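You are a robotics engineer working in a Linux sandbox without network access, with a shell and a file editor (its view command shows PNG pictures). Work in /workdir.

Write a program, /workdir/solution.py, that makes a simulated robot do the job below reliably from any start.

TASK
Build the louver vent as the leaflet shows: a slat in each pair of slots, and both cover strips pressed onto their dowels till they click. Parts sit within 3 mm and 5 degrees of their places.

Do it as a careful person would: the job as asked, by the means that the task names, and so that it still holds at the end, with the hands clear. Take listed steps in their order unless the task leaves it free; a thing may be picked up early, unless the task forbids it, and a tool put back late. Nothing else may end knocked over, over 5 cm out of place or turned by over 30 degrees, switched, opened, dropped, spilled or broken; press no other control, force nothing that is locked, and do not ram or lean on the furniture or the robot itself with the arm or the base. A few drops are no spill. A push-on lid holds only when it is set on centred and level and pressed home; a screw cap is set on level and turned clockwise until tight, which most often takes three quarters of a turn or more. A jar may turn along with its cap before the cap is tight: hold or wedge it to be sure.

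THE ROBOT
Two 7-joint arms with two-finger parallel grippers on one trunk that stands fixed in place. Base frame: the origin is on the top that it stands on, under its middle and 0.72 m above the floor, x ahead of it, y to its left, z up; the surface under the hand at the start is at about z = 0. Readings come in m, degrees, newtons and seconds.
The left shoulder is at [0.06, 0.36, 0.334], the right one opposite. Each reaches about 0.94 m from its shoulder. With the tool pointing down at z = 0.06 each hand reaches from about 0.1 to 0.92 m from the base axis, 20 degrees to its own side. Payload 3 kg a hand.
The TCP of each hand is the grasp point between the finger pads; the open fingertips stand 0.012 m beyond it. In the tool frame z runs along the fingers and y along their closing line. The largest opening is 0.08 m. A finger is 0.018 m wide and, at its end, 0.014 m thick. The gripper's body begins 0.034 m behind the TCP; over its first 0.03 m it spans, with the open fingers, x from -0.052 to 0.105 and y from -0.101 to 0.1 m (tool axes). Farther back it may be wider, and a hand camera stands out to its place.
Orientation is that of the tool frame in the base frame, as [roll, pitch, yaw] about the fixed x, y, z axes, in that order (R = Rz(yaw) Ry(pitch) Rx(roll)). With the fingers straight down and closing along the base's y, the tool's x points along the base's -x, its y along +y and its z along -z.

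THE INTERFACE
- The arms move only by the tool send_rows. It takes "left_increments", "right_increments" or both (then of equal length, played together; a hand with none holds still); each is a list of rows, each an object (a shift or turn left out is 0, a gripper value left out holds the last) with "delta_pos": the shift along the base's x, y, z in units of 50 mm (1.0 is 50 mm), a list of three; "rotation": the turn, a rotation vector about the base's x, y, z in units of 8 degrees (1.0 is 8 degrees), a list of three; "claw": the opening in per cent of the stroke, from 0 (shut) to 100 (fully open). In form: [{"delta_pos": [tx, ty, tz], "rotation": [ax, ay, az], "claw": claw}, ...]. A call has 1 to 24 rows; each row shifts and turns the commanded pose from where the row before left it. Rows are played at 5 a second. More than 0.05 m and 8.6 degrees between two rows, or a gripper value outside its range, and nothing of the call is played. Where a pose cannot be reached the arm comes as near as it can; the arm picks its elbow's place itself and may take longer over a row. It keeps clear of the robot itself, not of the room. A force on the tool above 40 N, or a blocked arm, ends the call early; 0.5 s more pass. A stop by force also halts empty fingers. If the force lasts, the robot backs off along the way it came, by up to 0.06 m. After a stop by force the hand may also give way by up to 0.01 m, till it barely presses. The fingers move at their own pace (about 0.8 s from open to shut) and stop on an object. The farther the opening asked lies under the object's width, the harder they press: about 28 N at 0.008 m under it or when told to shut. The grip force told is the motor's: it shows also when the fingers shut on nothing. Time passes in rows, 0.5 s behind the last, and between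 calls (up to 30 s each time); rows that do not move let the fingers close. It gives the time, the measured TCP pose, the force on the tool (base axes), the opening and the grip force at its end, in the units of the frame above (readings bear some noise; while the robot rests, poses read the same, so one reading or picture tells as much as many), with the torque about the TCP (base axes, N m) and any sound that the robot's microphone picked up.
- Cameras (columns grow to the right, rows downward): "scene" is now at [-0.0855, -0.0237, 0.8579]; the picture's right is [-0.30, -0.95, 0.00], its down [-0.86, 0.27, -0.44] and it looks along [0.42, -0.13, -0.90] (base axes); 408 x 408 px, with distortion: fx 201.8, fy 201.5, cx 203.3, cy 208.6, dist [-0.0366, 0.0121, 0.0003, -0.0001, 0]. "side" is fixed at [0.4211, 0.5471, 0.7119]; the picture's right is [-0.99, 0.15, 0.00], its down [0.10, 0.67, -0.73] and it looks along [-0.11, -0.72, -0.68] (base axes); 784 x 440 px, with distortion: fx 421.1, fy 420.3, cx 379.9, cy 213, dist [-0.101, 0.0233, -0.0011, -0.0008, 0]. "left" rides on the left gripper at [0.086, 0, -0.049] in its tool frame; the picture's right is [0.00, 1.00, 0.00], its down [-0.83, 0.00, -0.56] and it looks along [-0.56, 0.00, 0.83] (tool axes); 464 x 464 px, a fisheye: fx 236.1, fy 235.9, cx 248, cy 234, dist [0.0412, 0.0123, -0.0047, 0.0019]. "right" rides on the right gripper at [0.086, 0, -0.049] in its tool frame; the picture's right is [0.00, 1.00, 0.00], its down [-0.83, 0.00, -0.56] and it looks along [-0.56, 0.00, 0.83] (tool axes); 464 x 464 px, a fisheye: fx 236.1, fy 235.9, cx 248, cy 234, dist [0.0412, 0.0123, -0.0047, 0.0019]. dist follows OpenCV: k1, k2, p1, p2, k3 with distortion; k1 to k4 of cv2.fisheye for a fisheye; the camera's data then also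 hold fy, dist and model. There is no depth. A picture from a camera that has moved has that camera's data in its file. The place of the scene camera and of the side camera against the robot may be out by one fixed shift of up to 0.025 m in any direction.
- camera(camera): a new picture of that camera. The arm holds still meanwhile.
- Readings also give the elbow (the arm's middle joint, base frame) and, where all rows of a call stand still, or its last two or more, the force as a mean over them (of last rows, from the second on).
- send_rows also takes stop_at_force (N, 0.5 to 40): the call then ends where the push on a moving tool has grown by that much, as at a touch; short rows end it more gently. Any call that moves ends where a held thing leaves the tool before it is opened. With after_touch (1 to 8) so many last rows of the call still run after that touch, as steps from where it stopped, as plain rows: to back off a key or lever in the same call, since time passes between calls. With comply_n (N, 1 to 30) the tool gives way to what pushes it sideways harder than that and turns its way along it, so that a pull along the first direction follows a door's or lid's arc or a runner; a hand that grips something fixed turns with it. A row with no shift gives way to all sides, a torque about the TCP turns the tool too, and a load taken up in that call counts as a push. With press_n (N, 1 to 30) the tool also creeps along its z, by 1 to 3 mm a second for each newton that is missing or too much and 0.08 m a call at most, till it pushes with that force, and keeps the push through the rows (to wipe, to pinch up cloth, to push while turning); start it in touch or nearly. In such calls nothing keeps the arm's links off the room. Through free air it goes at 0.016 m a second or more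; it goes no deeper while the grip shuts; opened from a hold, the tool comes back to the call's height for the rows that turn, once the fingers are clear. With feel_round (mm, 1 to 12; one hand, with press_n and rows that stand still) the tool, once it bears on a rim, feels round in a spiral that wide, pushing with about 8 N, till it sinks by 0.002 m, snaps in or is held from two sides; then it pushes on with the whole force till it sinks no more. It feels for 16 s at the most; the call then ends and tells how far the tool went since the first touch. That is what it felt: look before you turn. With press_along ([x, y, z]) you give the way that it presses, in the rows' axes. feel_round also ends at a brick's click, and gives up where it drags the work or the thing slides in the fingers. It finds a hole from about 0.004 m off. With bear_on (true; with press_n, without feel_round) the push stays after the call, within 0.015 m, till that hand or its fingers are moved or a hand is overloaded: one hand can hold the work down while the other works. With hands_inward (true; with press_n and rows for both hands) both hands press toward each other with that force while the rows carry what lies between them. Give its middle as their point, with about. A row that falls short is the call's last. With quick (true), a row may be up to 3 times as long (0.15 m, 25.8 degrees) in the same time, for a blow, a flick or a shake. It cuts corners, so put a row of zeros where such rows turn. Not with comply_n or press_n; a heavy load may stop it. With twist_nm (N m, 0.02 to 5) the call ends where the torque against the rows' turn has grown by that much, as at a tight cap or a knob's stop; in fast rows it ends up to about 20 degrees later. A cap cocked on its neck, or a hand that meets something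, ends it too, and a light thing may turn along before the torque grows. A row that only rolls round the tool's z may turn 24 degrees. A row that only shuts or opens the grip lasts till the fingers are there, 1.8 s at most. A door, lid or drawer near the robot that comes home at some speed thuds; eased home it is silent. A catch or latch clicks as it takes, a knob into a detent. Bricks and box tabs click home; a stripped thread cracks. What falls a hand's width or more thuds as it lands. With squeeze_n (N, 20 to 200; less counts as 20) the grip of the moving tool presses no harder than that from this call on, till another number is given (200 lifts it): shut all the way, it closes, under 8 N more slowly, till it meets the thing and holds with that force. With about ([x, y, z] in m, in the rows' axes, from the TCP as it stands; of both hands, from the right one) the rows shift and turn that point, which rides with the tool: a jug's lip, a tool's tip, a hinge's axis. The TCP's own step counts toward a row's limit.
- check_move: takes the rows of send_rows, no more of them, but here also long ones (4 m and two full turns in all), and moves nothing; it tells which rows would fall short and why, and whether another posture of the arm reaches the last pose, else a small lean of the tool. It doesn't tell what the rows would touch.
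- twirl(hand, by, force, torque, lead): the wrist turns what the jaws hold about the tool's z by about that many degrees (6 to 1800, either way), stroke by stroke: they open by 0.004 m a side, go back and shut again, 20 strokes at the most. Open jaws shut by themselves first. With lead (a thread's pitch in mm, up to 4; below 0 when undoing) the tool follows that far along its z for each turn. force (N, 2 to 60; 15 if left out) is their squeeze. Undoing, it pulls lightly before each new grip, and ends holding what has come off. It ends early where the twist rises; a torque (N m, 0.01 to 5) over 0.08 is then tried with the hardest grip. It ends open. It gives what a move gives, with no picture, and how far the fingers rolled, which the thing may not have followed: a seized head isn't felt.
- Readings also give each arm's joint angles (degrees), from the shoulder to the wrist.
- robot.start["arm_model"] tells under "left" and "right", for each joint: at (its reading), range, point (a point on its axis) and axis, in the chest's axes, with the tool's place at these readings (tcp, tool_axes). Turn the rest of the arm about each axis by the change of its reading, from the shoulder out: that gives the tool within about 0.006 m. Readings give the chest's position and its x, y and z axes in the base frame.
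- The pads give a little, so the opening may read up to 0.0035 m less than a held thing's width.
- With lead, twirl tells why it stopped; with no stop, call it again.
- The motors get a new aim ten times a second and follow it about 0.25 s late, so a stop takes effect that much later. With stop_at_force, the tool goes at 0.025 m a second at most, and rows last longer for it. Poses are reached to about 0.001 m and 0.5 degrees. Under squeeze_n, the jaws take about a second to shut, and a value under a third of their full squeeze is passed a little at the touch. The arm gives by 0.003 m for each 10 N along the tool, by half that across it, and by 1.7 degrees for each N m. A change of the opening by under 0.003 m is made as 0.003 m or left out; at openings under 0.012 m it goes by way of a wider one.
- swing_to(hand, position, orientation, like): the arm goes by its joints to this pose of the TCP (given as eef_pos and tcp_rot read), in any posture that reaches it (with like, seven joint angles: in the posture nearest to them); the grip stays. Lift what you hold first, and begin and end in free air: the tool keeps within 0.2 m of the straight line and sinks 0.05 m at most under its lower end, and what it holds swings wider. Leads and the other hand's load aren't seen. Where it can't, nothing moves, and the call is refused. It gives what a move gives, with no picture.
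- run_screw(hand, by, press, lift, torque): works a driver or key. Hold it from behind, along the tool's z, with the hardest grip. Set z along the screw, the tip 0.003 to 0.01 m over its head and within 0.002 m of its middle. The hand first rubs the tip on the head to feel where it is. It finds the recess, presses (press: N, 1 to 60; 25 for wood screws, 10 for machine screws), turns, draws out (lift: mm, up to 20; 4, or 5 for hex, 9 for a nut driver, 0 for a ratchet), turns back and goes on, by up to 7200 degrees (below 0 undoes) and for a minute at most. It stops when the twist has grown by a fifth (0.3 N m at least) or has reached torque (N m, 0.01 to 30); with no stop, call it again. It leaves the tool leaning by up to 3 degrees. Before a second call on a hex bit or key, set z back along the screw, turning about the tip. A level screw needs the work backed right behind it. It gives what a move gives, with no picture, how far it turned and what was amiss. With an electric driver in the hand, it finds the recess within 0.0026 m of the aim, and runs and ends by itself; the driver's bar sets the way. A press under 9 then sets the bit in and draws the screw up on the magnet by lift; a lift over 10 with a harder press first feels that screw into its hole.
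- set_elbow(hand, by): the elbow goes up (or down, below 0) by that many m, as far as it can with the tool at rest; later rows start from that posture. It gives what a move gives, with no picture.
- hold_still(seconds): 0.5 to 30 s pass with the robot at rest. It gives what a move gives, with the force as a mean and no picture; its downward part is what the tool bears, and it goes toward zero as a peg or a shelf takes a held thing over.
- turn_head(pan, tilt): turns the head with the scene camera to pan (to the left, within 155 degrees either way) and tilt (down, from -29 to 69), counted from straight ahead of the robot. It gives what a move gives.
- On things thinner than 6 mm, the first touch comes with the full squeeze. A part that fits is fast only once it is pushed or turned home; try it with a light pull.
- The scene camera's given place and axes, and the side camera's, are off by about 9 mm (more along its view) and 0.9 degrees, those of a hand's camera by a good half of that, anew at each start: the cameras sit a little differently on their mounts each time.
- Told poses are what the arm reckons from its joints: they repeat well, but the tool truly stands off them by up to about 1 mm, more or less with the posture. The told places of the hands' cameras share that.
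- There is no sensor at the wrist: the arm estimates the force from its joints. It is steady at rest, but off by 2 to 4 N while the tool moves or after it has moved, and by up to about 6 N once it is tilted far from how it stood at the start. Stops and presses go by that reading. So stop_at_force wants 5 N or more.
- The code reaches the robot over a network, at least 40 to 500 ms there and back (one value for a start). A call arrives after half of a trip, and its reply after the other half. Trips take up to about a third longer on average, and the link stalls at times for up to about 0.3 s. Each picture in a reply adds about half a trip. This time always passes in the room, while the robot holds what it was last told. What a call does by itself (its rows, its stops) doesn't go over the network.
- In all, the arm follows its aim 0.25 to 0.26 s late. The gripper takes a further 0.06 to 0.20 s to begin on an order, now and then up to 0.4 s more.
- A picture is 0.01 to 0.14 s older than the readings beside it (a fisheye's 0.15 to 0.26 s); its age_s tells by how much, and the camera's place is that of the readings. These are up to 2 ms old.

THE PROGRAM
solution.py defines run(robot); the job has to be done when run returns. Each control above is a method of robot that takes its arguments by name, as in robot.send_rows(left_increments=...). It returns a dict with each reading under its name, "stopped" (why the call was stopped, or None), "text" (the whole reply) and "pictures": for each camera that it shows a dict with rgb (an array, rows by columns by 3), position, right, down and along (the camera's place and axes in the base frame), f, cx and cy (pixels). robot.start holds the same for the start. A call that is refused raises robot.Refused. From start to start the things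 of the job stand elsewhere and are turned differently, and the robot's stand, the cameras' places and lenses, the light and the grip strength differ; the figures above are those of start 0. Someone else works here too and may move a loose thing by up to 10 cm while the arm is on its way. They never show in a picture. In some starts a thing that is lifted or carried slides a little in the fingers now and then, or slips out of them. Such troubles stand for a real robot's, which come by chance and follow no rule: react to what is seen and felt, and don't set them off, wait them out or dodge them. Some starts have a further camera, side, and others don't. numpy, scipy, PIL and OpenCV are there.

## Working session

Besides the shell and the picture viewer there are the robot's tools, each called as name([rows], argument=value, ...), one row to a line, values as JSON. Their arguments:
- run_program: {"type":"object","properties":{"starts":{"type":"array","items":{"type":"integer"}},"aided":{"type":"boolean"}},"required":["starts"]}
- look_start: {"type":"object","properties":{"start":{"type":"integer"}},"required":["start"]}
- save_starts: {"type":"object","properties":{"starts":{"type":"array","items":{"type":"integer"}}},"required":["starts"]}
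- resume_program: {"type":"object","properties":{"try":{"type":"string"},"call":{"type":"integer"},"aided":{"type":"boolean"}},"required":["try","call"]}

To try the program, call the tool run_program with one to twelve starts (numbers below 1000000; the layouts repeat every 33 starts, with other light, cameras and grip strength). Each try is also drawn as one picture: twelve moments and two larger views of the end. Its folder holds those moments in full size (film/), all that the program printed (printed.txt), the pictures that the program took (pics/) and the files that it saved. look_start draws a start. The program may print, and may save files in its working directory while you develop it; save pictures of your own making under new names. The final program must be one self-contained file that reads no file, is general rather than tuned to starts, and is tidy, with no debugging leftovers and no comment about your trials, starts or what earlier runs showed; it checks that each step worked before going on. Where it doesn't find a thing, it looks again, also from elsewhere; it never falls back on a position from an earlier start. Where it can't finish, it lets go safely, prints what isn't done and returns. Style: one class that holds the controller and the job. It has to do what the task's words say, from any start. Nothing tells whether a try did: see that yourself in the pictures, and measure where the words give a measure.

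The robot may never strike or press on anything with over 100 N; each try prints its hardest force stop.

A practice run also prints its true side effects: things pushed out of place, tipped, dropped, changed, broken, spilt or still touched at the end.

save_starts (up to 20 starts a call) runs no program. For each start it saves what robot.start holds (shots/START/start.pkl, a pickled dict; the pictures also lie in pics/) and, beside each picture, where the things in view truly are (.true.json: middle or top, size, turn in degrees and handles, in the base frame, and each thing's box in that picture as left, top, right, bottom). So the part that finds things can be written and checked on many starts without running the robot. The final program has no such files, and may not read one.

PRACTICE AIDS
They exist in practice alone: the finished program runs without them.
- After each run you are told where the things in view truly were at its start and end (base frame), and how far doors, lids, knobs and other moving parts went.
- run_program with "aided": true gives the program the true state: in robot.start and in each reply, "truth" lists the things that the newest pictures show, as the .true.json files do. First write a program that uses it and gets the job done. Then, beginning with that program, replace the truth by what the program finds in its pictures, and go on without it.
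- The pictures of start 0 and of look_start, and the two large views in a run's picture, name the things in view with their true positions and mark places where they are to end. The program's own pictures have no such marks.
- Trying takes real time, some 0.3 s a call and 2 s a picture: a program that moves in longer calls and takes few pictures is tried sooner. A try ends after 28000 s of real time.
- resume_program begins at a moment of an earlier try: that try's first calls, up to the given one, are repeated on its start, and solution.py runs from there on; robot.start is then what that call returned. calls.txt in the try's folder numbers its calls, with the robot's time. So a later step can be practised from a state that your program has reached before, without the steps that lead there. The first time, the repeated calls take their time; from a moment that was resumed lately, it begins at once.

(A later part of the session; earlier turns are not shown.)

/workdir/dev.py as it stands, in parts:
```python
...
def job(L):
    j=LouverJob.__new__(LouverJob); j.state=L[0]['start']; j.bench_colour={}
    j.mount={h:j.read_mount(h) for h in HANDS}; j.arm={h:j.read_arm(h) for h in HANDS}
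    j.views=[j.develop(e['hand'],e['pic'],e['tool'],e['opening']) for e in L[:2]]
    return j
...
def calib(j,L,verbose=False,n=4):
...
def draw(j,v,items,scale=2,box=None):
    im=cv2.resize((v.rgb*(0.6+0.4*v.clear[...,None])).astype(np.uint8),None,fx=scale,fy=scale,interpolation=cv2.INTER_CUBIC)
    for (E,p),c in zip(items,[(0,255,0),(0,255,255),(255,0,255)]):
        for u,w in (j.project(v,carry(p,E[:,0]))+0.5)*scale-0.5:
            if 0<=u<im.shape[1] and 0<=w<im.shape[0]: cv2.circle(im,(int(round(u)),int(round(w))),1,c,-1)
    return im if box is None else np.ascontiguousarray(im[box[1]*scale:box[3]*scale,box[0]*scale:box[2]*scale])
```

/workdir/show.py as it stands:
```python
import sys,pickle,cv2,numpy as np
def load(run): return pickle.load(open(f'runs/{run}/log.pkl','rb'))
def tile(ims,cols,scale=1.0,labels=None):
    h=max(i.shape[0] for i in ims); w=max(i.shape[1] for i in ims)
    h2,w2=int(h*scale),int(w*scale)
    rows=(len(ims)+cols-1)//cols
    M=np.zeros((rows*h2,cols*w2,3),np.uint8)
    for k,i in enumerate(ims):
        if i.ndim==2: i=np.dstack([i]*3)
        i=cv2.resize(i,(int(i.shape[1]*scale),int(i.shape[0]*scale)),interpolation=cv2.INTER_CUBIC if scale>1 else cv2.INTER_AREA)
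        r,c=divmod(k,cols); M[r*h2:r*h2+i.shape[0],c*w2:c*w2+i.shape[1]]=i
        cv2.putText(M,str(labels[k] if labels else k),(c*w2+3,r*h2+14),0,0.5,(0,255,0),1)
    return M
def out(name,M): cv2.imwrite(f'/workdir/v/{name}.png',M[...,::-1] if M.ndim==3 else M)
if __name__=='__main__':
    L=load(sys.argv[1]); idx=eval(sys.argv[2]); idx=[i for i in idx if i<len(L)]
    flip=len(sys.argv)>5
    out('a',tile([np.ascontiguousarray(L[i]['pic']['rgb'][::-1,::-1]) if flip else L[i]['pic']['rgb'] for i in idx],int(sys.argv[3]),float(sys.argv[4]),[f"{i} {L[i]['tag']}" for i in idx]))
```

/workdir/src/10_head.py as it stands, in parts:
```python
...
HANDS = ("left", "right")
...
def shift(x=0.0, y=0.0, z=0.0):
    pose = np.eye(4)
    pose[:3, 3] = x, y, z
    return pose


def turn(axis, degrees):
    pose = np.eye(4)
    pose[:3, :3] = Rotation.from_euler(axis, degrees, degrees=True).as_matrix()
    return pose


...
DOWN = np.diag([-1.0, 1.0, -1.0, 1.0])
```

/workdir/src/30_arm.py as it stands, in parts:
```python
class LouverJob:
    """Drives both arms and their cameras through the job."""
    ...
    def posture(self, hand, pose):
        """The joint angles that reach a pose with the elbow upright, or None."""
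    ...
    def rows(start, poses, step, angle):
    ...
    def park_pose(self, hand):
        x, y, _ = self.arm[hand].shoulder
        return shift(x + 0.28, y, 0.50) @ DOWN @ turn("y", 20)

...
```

View /workdir/v/a.png

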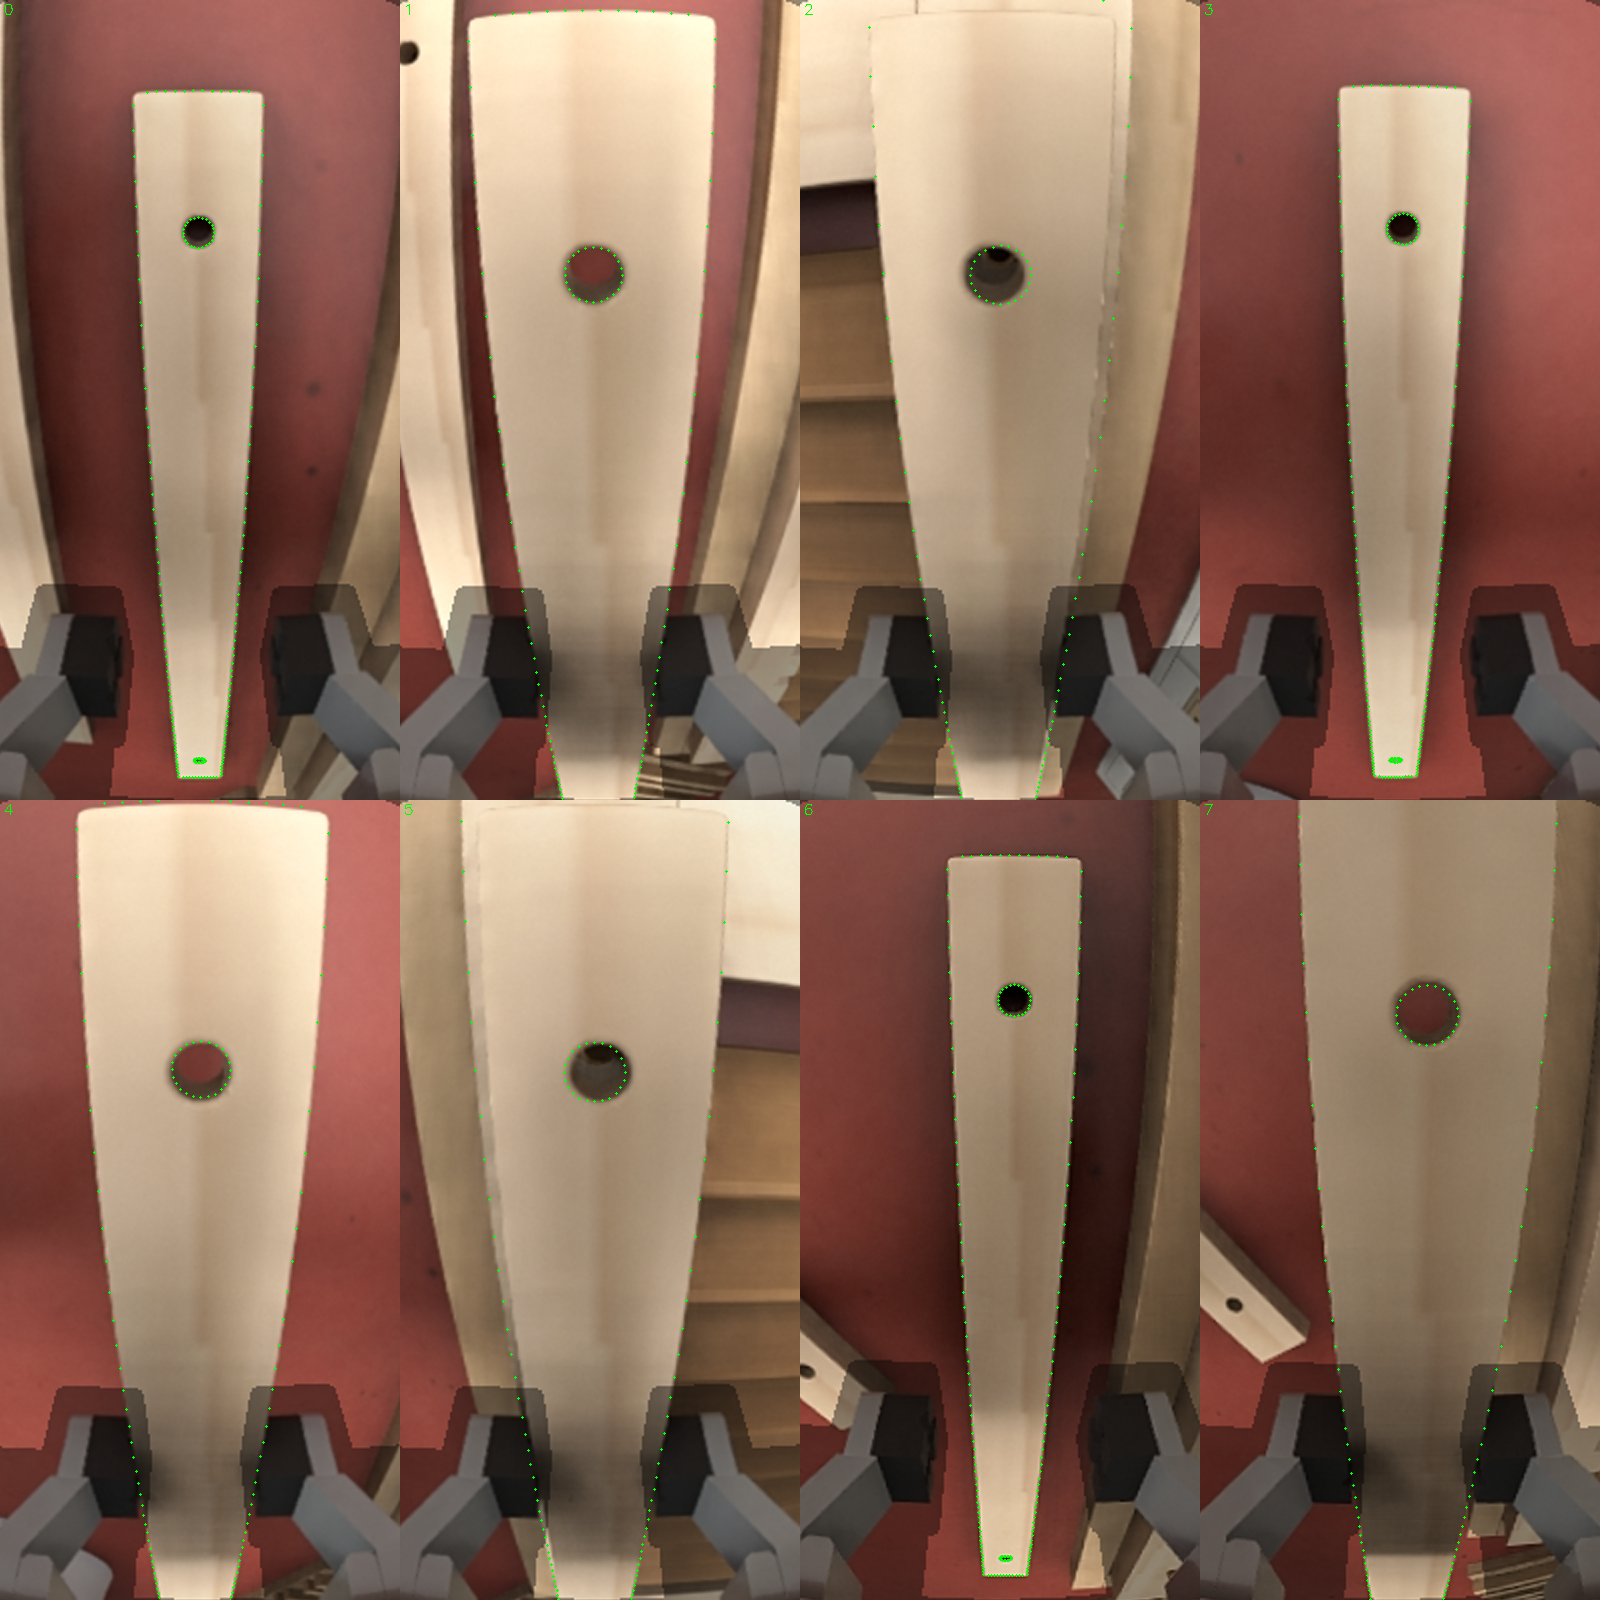

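```bash
cd /workdir; cat summ.py | head -20; python3 - <<'E'
import json,glob,numpy as np,pickle
LAY={}
for s in range(33):
    T={}
    for f in glob.glob(f'shots/{s}/**/*.true.json',recursive=True):
        d=json.load(open(f)); d=d if isinstance(d,list) else d.get('things',d)
        for t in d: T[(t['name'],tuple(t.get('centre',t.get('middle',[]))))]=t
    LAY[s]=list(T.values())
    g=lambda n:[(t['centre'][0],t['centre'][1],int(t['yaw'])) for t in T.values() if t['name']==n]
    print(s,g('louver frame'),g('cover strip'),len(g('louver slat')),[x[:2] for x in g('leaflet')])
pickle.dump(LAY,open('lay.pkl','wb'))
E
```

```text
import pickle, json, glob, sys
for i in range(33):
    try: s=pickle.load(open(f'shots/{i}/start.pkl','rb'))
    except: continue
    T={}
    for f in glob.glob(f'shots/{i}/pics/*.true.json'):
        for t in json.load(open(f))['things']:
            T[(t['name'],tuple(t['centre']))]=t
    print('==',i,list(s['pictures']),s['left_eef_pos'],s['right_eef_pos'],s['head pan, tilt'], s['chest position'], s['left_tcp_rot'])
    sl=[t for k,t in sorted(T.items()) if t['name']=='louver slat']
    print('   slats',len(sl),sl[0]['size'],sl[0]['foot_top_z'])
    for k,t in sorted(T.items()):
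        if t['name']!='louver slat': print('  ',t['name'],t['centre'],t['size'],t['yaw'])
0 [(0.445, -0.13, -90)] [(0.215, -0.083, -92), (0.276, -0.134, -89)] 9 [(0.702, -0.117)]
1 [(0.445, 0.07, -90)] [(0.157, -0.021, -77), (0.249, 0.073, -85)] 9 [(0.692, 0.199)]
2 [] [(0.176, 0.014, 93), (0.274, -0.044, -87)] 9 [(0.719, -0.001)]
3 [(0.445, 0.07, -90)] [(0.141, 0.124, -92), (0.264, 0.09, -81)] 9 [(0.696, 0.084)]
4 [(0.445, 0.02, -90)] [(0.135, 0.073, 68), (0.251, 0.025, -93)] 9 [(0.687, 0.097)]
5 [(0.445, 0.07, -90)] [(0.133, 0.105, -87), (0.236, -0.076, -104)] 9 [(0.706, -0.041)]
6 [(0.445, -0.03, -90)] [(0.15, 0.097, 76), (0.242, -0.147, -93)] 9 [(0.723, -0.118)]
7 [(0.445, 0.07, -90)] [(0.174, -0.114, -129), (0.274, 0.405, 89)] 9 [(0.694, 0.026)]
8 [(0.445, -0.08, -90)] [(0.148, -0.006, -107), (0.261, -0.099, -89)] 9 [(0.697, -0.085)]
9 [(0.445, -0.13, -90)] [(0.113, -0.142, 96), (0.265, -0.199, -95)] 9 [(0.714, -0.11)]
10 [(0.395, -0.13, -90)] [(0.112, -0.136, -77), (0.223, -0.091, -86)] 9 [(0.651, -0.129)]
11 [(0.445, -0.03, -90)] [(0.257, 0.154, -86), (0.131, -0.144, 101)] 9 [(0.689, 0.034)]
12 [] [(0.127, 0.045, 73), (0.225, -0.001, -90)] 9 [(0.668, -0.014)]
13 [(0.445, -0.03, -90)] [(0.102, 0.014, 96), (0.232, 0.147, -107)] 9 [(0.693, 0.014)]
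14 [(0.445, -0.08, -90)] [(0.13, -0.061, 68), (0.264, -0.13, -88)] 9 [(0.71, -0.051)]
15 [(0.395, 0.02, -90)] [(0.126, 0.116, 106), (0.221, 0.047, -89)] 9 [(0.635, 0.065)]
16 [(0.445, -0.08, -90)] [(0.234, -0.216, 81), (0.079, -0.085, 87)] 9 [(0.704, -0.074)]
17 [(0.445, -0.03, -90)] [(0.193, 0.165, -89), (0.224, -0.179, -89)] 9 [(0.703, -0.111)]
18 [(0.445, -0.03, -90)] [(0.144, 0.034, 113), (0.257, -0.104, -90)] 9 [(0.7, -0.127)]
19 [(0.445, -0.03, -90)] [(0.148, 0.057, 94), (0.276, 0.035, 85)] 9 [(0.701, -0.045)]
20 [(0.445, 0.07, -90)] [(0.149, -0.022, 77), (0.262, -0.073, 78)] 9 [(0.701, 0.09)]
21 [(0.445, -0.03, -90)] [(0.137, 0.027, -103), (0.28, -0.056, -93)] 9 [(0.704, -0.002)]
22 [(0.395, 0.02, -90)] [(0.133, 0.004, -80), (0.227, 0.022, -86)] 9 [(0.673, 0.057)]
23 [(0.445, 0.02, -90)] [(0.12, 0.001, -79), (0.275, 0.091, -90)] 9 [(0.701, 0.081)]
24 [(0.445, -0.03, -90)] [(0.149, 0.096, -106), (0.255, -0.024, -87)] 9 [(0.692, -0.075)]
25 [(0.445, -0.03, -90)] [(0.158, 0.116, 71), (0.259, -0.009, -89)] 9 [(0.716, -0.06)]
26 [(0.445, -0.03, -90)] [(0.163, -0.038, -97), (0.271, -0.064, -95)] 9 [(0.692, -0.122)]
27 [(0.445, -0.03, -90)] [(0.179, -0.058, -79), (0.263, -0.074, -94)] 9 [(0.713, 0.059)]
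28 [(0.407, -0.06, -45)] [(0.123, -0.194, 166), (0.314, -0.194, -47)] 9 [(0.618, 0.09)]
29 [(0.445, 0.07, -90)] [(0.147, 0.039, -84), (0.257, 0.182, 87)] 9 [(0.704, 0.143)]
30 [(0.445, -0.03, -90)] [(0.119, -0.099, -99), (0.242, -0.021, 94)] 9 [(0.686, 0.035)]
31 [(0.445, 0.07, -90)] [(0.159, 0.149, 95), (0.276, -0.042, -93)] 9 [(0.689, 0.125)]
32 [(0.445, -0.03, -90)] [(0.208, -0.223, 92), (0.279, -0.097, -89)] 9 [(0.721, -0.004)]
```

```bash
cd /workdir; python3 - <<'E'
exec(open('dev.py').read())
L=load('012_start16'); j=job(L); calib(j,L)
ims=[]
ring=lambda x,y,z,r:[[x+r*np.cos(a),y+r*np.sin(a),z] for a in np.linspace(0,6.28,30)]
P=np.array(ring(0,0,0,0.05)+[[0,0,z] for z in np.arange(0,0.5,0.05)])
E=np.stack([P,P,P],1)
ims.append(draw(j,j.views[0],[(E,np.eye(4))],3,(0,0,230,160)))
ims.append(draw(j,j.views[1],[(E,np.eye(4))],3,(234,0,464,160)))
ims.append(L[2]['pic']['rgb'])
L0=load('010_start0'); ims.append(cv2.resize(L0[66]['pic']['rgb'][0:232,0:300],None,fx=2,fy=2))
out('a',tile(ims,2,1))
E
```

```text
(no output)
```

View /workdir/v/a.png

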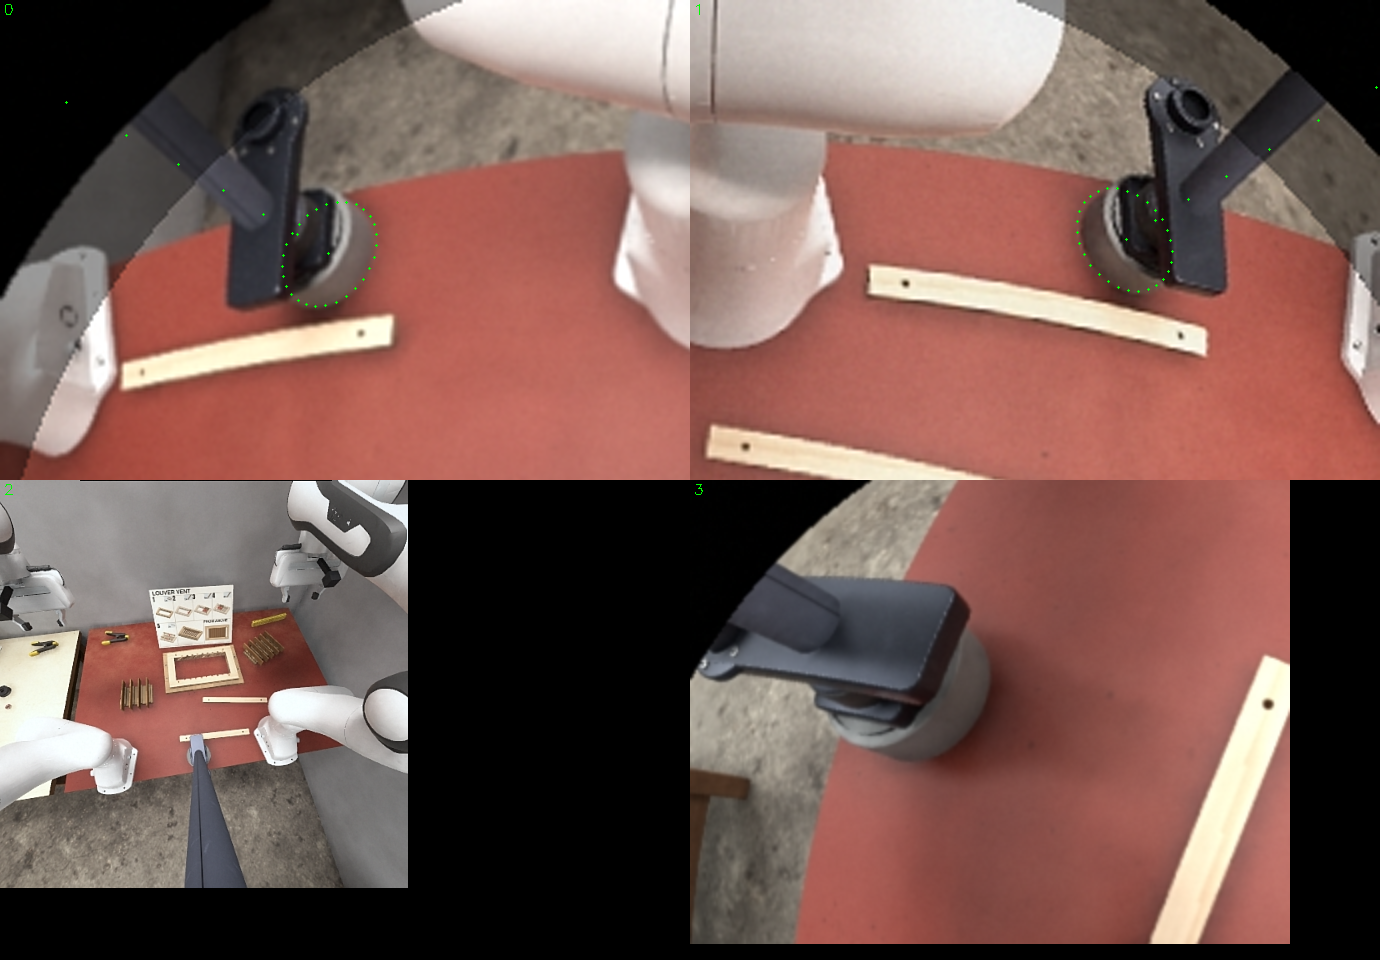

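```bash
cd /workdir; cat > src/exp2.py <<'E'

    def setup(self): pass
    def sw(self,h,p,like=True):
        q=self.posture(h,p)
        try:
            self.state=self.robot.swing_to(hand=h,position=p[:3,3].tolist(),orientation=Rotation.from_matrix(p[:3,:3]).as_euler('xyz',degrees=True).tolist(),like=q.tolist())
        except self.robot.Refused as e:
            print('REFUSED',str(e)[:300]); return False
        self.aim[h]=p; return np.round(q).astype(int),np.round(self.state[h+'_joint angles']).astype(int)
    def chk(self,h,*ps):
        r=self.robot.check_move(**{h+'_increments':self.rows(self.aim[h],ps,1,180)})
        return r
    def run(self):
        for h in HANDS: self.sw(h,self.park_pose(h))
        h='right'
        for yaw,y in ((90,0.05),(90,0.0),(90,-0.05),(-90,0.05),(-90,0.0),(-90,-0.05)):
            P=lambda x,z:shift(x,y,z)@turn('z',yaw)@DOWN
            self.sw(h,P(0.25,0.13)); o=[]
            for z in (0.0135,0.06,0.13):
                for x in np.arange(0.20,0.05,-0.01):
                    r=self.chk(h,P(0.25,z),P(x,z))
                    if x>0.195 and z<0.02 and y>0.01 and yaw>0: print({k:v for k,v in r.items()})
                    if 'short' in r['text'] and 'no row' not in r['text'].lower() and 'none' not in r['text'].lower(): break
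                o.append(round(x+0.01,2))
            print(yaw,y,o, r['text'][:400] if y>0.01 else '')
def run(robot):
    LouverJob(robot).run()
E
cat src/10_head.py src/30_arm.py src/exp2.py > solution.py
```

```text
(no output)
```

run_program(starts=[16], aided=true)

```text
start 16: the program ran to its end; ended at 89 s after 212 calls; force stops 0; side effects: none; picture: runs/014_start16/film.png
truly, at the start (base frame, m): louver slat middle [0.333, 0.328, 0.031], turned -90.0 degrees; louver slat middle [0.333, 0.288, 0.031], turned -90.0 degrees; louver slat middle [0.332, 0.248, 0.031], turned -90.0 degrees; louver slat middle [0.332, 0.208, 0.031], turned -90.0 degrees; louver slat middle [0.478, -0.369, 0.031], turned -64.0 degrees; louver slat middle [0.496, -0.405, 0.031], turned -64.0 degrees; louver slat middle [0.514, -0.441, 0.031], turned -64.0 degrees; louver slat middle [0.531, -0.477, 0.031], turned -64.0 degrees; louver slat middle [0.549, -0.513, 0.031], turned -64.0 degrees; cover strip middle [0.234, -0.216, 0.006], turned 81.0 degrees; cover strip middle [0.079, -0.085, 0.006], turned 87.0 degrees; leaflet middle [0.704, -0.074, 0.133], turned -93.0 degrees; louver frame middle [0.445, -0.08, 0.023], turned -90.0 degrees; slat stand middle [0.514, -0.441, 0.012], turned 26.0 degrees; slat stand middle [0.333, 0.268, 0.012], turned 0.0 degrees; folding rule middle [0.73, -0.55, 0.017], turned -80.0 degrees
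truly, at the end (base frame, m): louver slat middle [0.333, 0.328, 0.031], turned -90.0 degrees; louver slat middle [0.333, 0.288, 0.031], turned -90.0 degrees; louver slat middle [0.332, 0.248, 0.031], turned -90.0 degrees; louver slat middle [0.332, 0.208, 0.031], turned -90.0 degrees; louver slat middle [0.478, -0.369, 0.031], turned -64.0 degrees; louver slat middle [0.496, -0.405, 0.031], turned -64.0 degrees; louver slat middle [0.514, -0.441, 0.031], turned -64.0 degrees; louver slat middle [0.531, -0.477, 0.031], turned -64.0 degrees; louver slat middle [0.549, -0.513, 0.031], turned -64.0 degrees; cover strip middle [0.234, -0.216, 0.006], turned 81.0 degrees; cover strip middle [0.079, -0.085, 0.006], turned 87.0 degrees; louver frame middle [0.445, -0.08, 0.023], turned -90.0 degrees; slat stand middle [0.333, 0.268, 0.012], turned 0.0 degrees; leaflet middle [0.704, -0.074, 0.133], turned -93.0 degrees
e': [0.333, 0.328, 0.031], 'size': [0.006, 0.155, 0.038], 'yaw': -90.0, 'tilt': 0, 'foot_top_z': [0.012, 0.051]}, {'name': 'louver slat', 'centre': [0.333, 0.288, 0.031], 'size': [0.006, 0.155, 0.038], 'yaw': -90.0, 'tilt': 0, 'foot_top_z': [0.012, 0.051]}, {'name': 'louver slat', 'centre': [0.332, 0.248, 0.031], 'size': [0.006, 0.155, 0.038], 'yaw': -90.0, 'tilt': 0, 'foot_top_z': [0.012, 0.051]}, {'name': 'louver slat', 'centre': [0.332, 0.208, 0.031], 'size': [0.006, 0.155, 0.038], 'yaw': -90.0, 'tilt': 0, 'foot_top_z': [0.012, 0.051]}, {'name': 'louver slat', 'centre': [0.478, -0.369, 0.031], 'size': [0.006, 0.155, 0.038], 'yaw': -64.0, 'tilt': 0, 'foot_top_z': [0.012, 0.051]}, {'name': 'louver slat', 'centre': [0.496, -0.405, 0.031], 'size': [0.006, 0.155, 0.038], 'yaw': -64.0, 'tilt': 0, 'foot_top_z': [0.012, 0.051]}, {'name': 'louver slat', 'centre': [0.514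, -0.441, 0.031], 'size': [0.006, 0.155, 0.038], 'yaw': -64.0, 'tilt': 0, 'foot_top_z': [0.012, 0.051]}, {'name': 'louver slat', 'centre': [0.531, -0.477, 0.031], 'size': [0.006, 0.155, 0.038], 'yaw': -64.0, 'tilt': 0, 'foot_top_z': [0.012, 0.051]}, {'name': 'louver slat', 'centre': [0.549, -0.513, 0.031], 'size': [0.006, 0.155, 0.038], 'yaw': -64.0, 'tilt': 0, 'foot_top_z': [0.012, 0.051]}, {'name': 'cover strip', 'centre': [0.234, -0.216, 0.006], 'size': [0.32, 0.026, 0.012], 'yaw': 81.0, 'tilt': 0, 'foot_top_z': [0.0, 0.012]}, {'name': 'cover strip', 'centre': [0.079, -0.085, 0.006], 'size': [0.32, 0.026, 0.012], 'yaw': 87.0, 'tilt': 0, 'foot_top_z': [0.0, 0.012]}, {'name': 'louver frame', 'centre': [0.445, -0.08, 0.023], 'size': [0.354, 0.21, 0.047], 'yaw': -90.0, 'tilt': 0, 'foot_top_z': [0.0, 0.047]}, {'name': 'slat stand', 'centre': [0.333, 0.268, 0.012], 'size': [0.1, 0.16, 0.024], 'yaw': 0.0, 'tilt': 0, 'foot_top_z': [0.0, 0.024]}], 'pictures': {}}
90 0.05 [np.float64(0.13), np.float64(0.09), np.float64(0.06)] every row is in reach
90 0.0 [np.float64(0.15), np.float64(0.12), np.float64(0.11)] 
90 -0.05 [np.float64(0.13), np.float64(0.09), np.float64(0.06)] 
-90 0.05 [np.float64(0.13), np.float64(0.09), np.float64(0.06)] right hand would fall short: row 2 (row 2: the arm would meet the robot's body; short by 0.007 m and 0.0 degrees; no clear posture reaches the last pose from here; it does with the tool turned by [-11.0, -11.0, 0.0] degrees about the base axes)
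-90 0.0 [np.float64(0.15), np.float64(0.12), np.float64(0.11)] 
-90 -0.05 [np.float64(0.13), np.float64(0.13), np.float64(0.06)]
```

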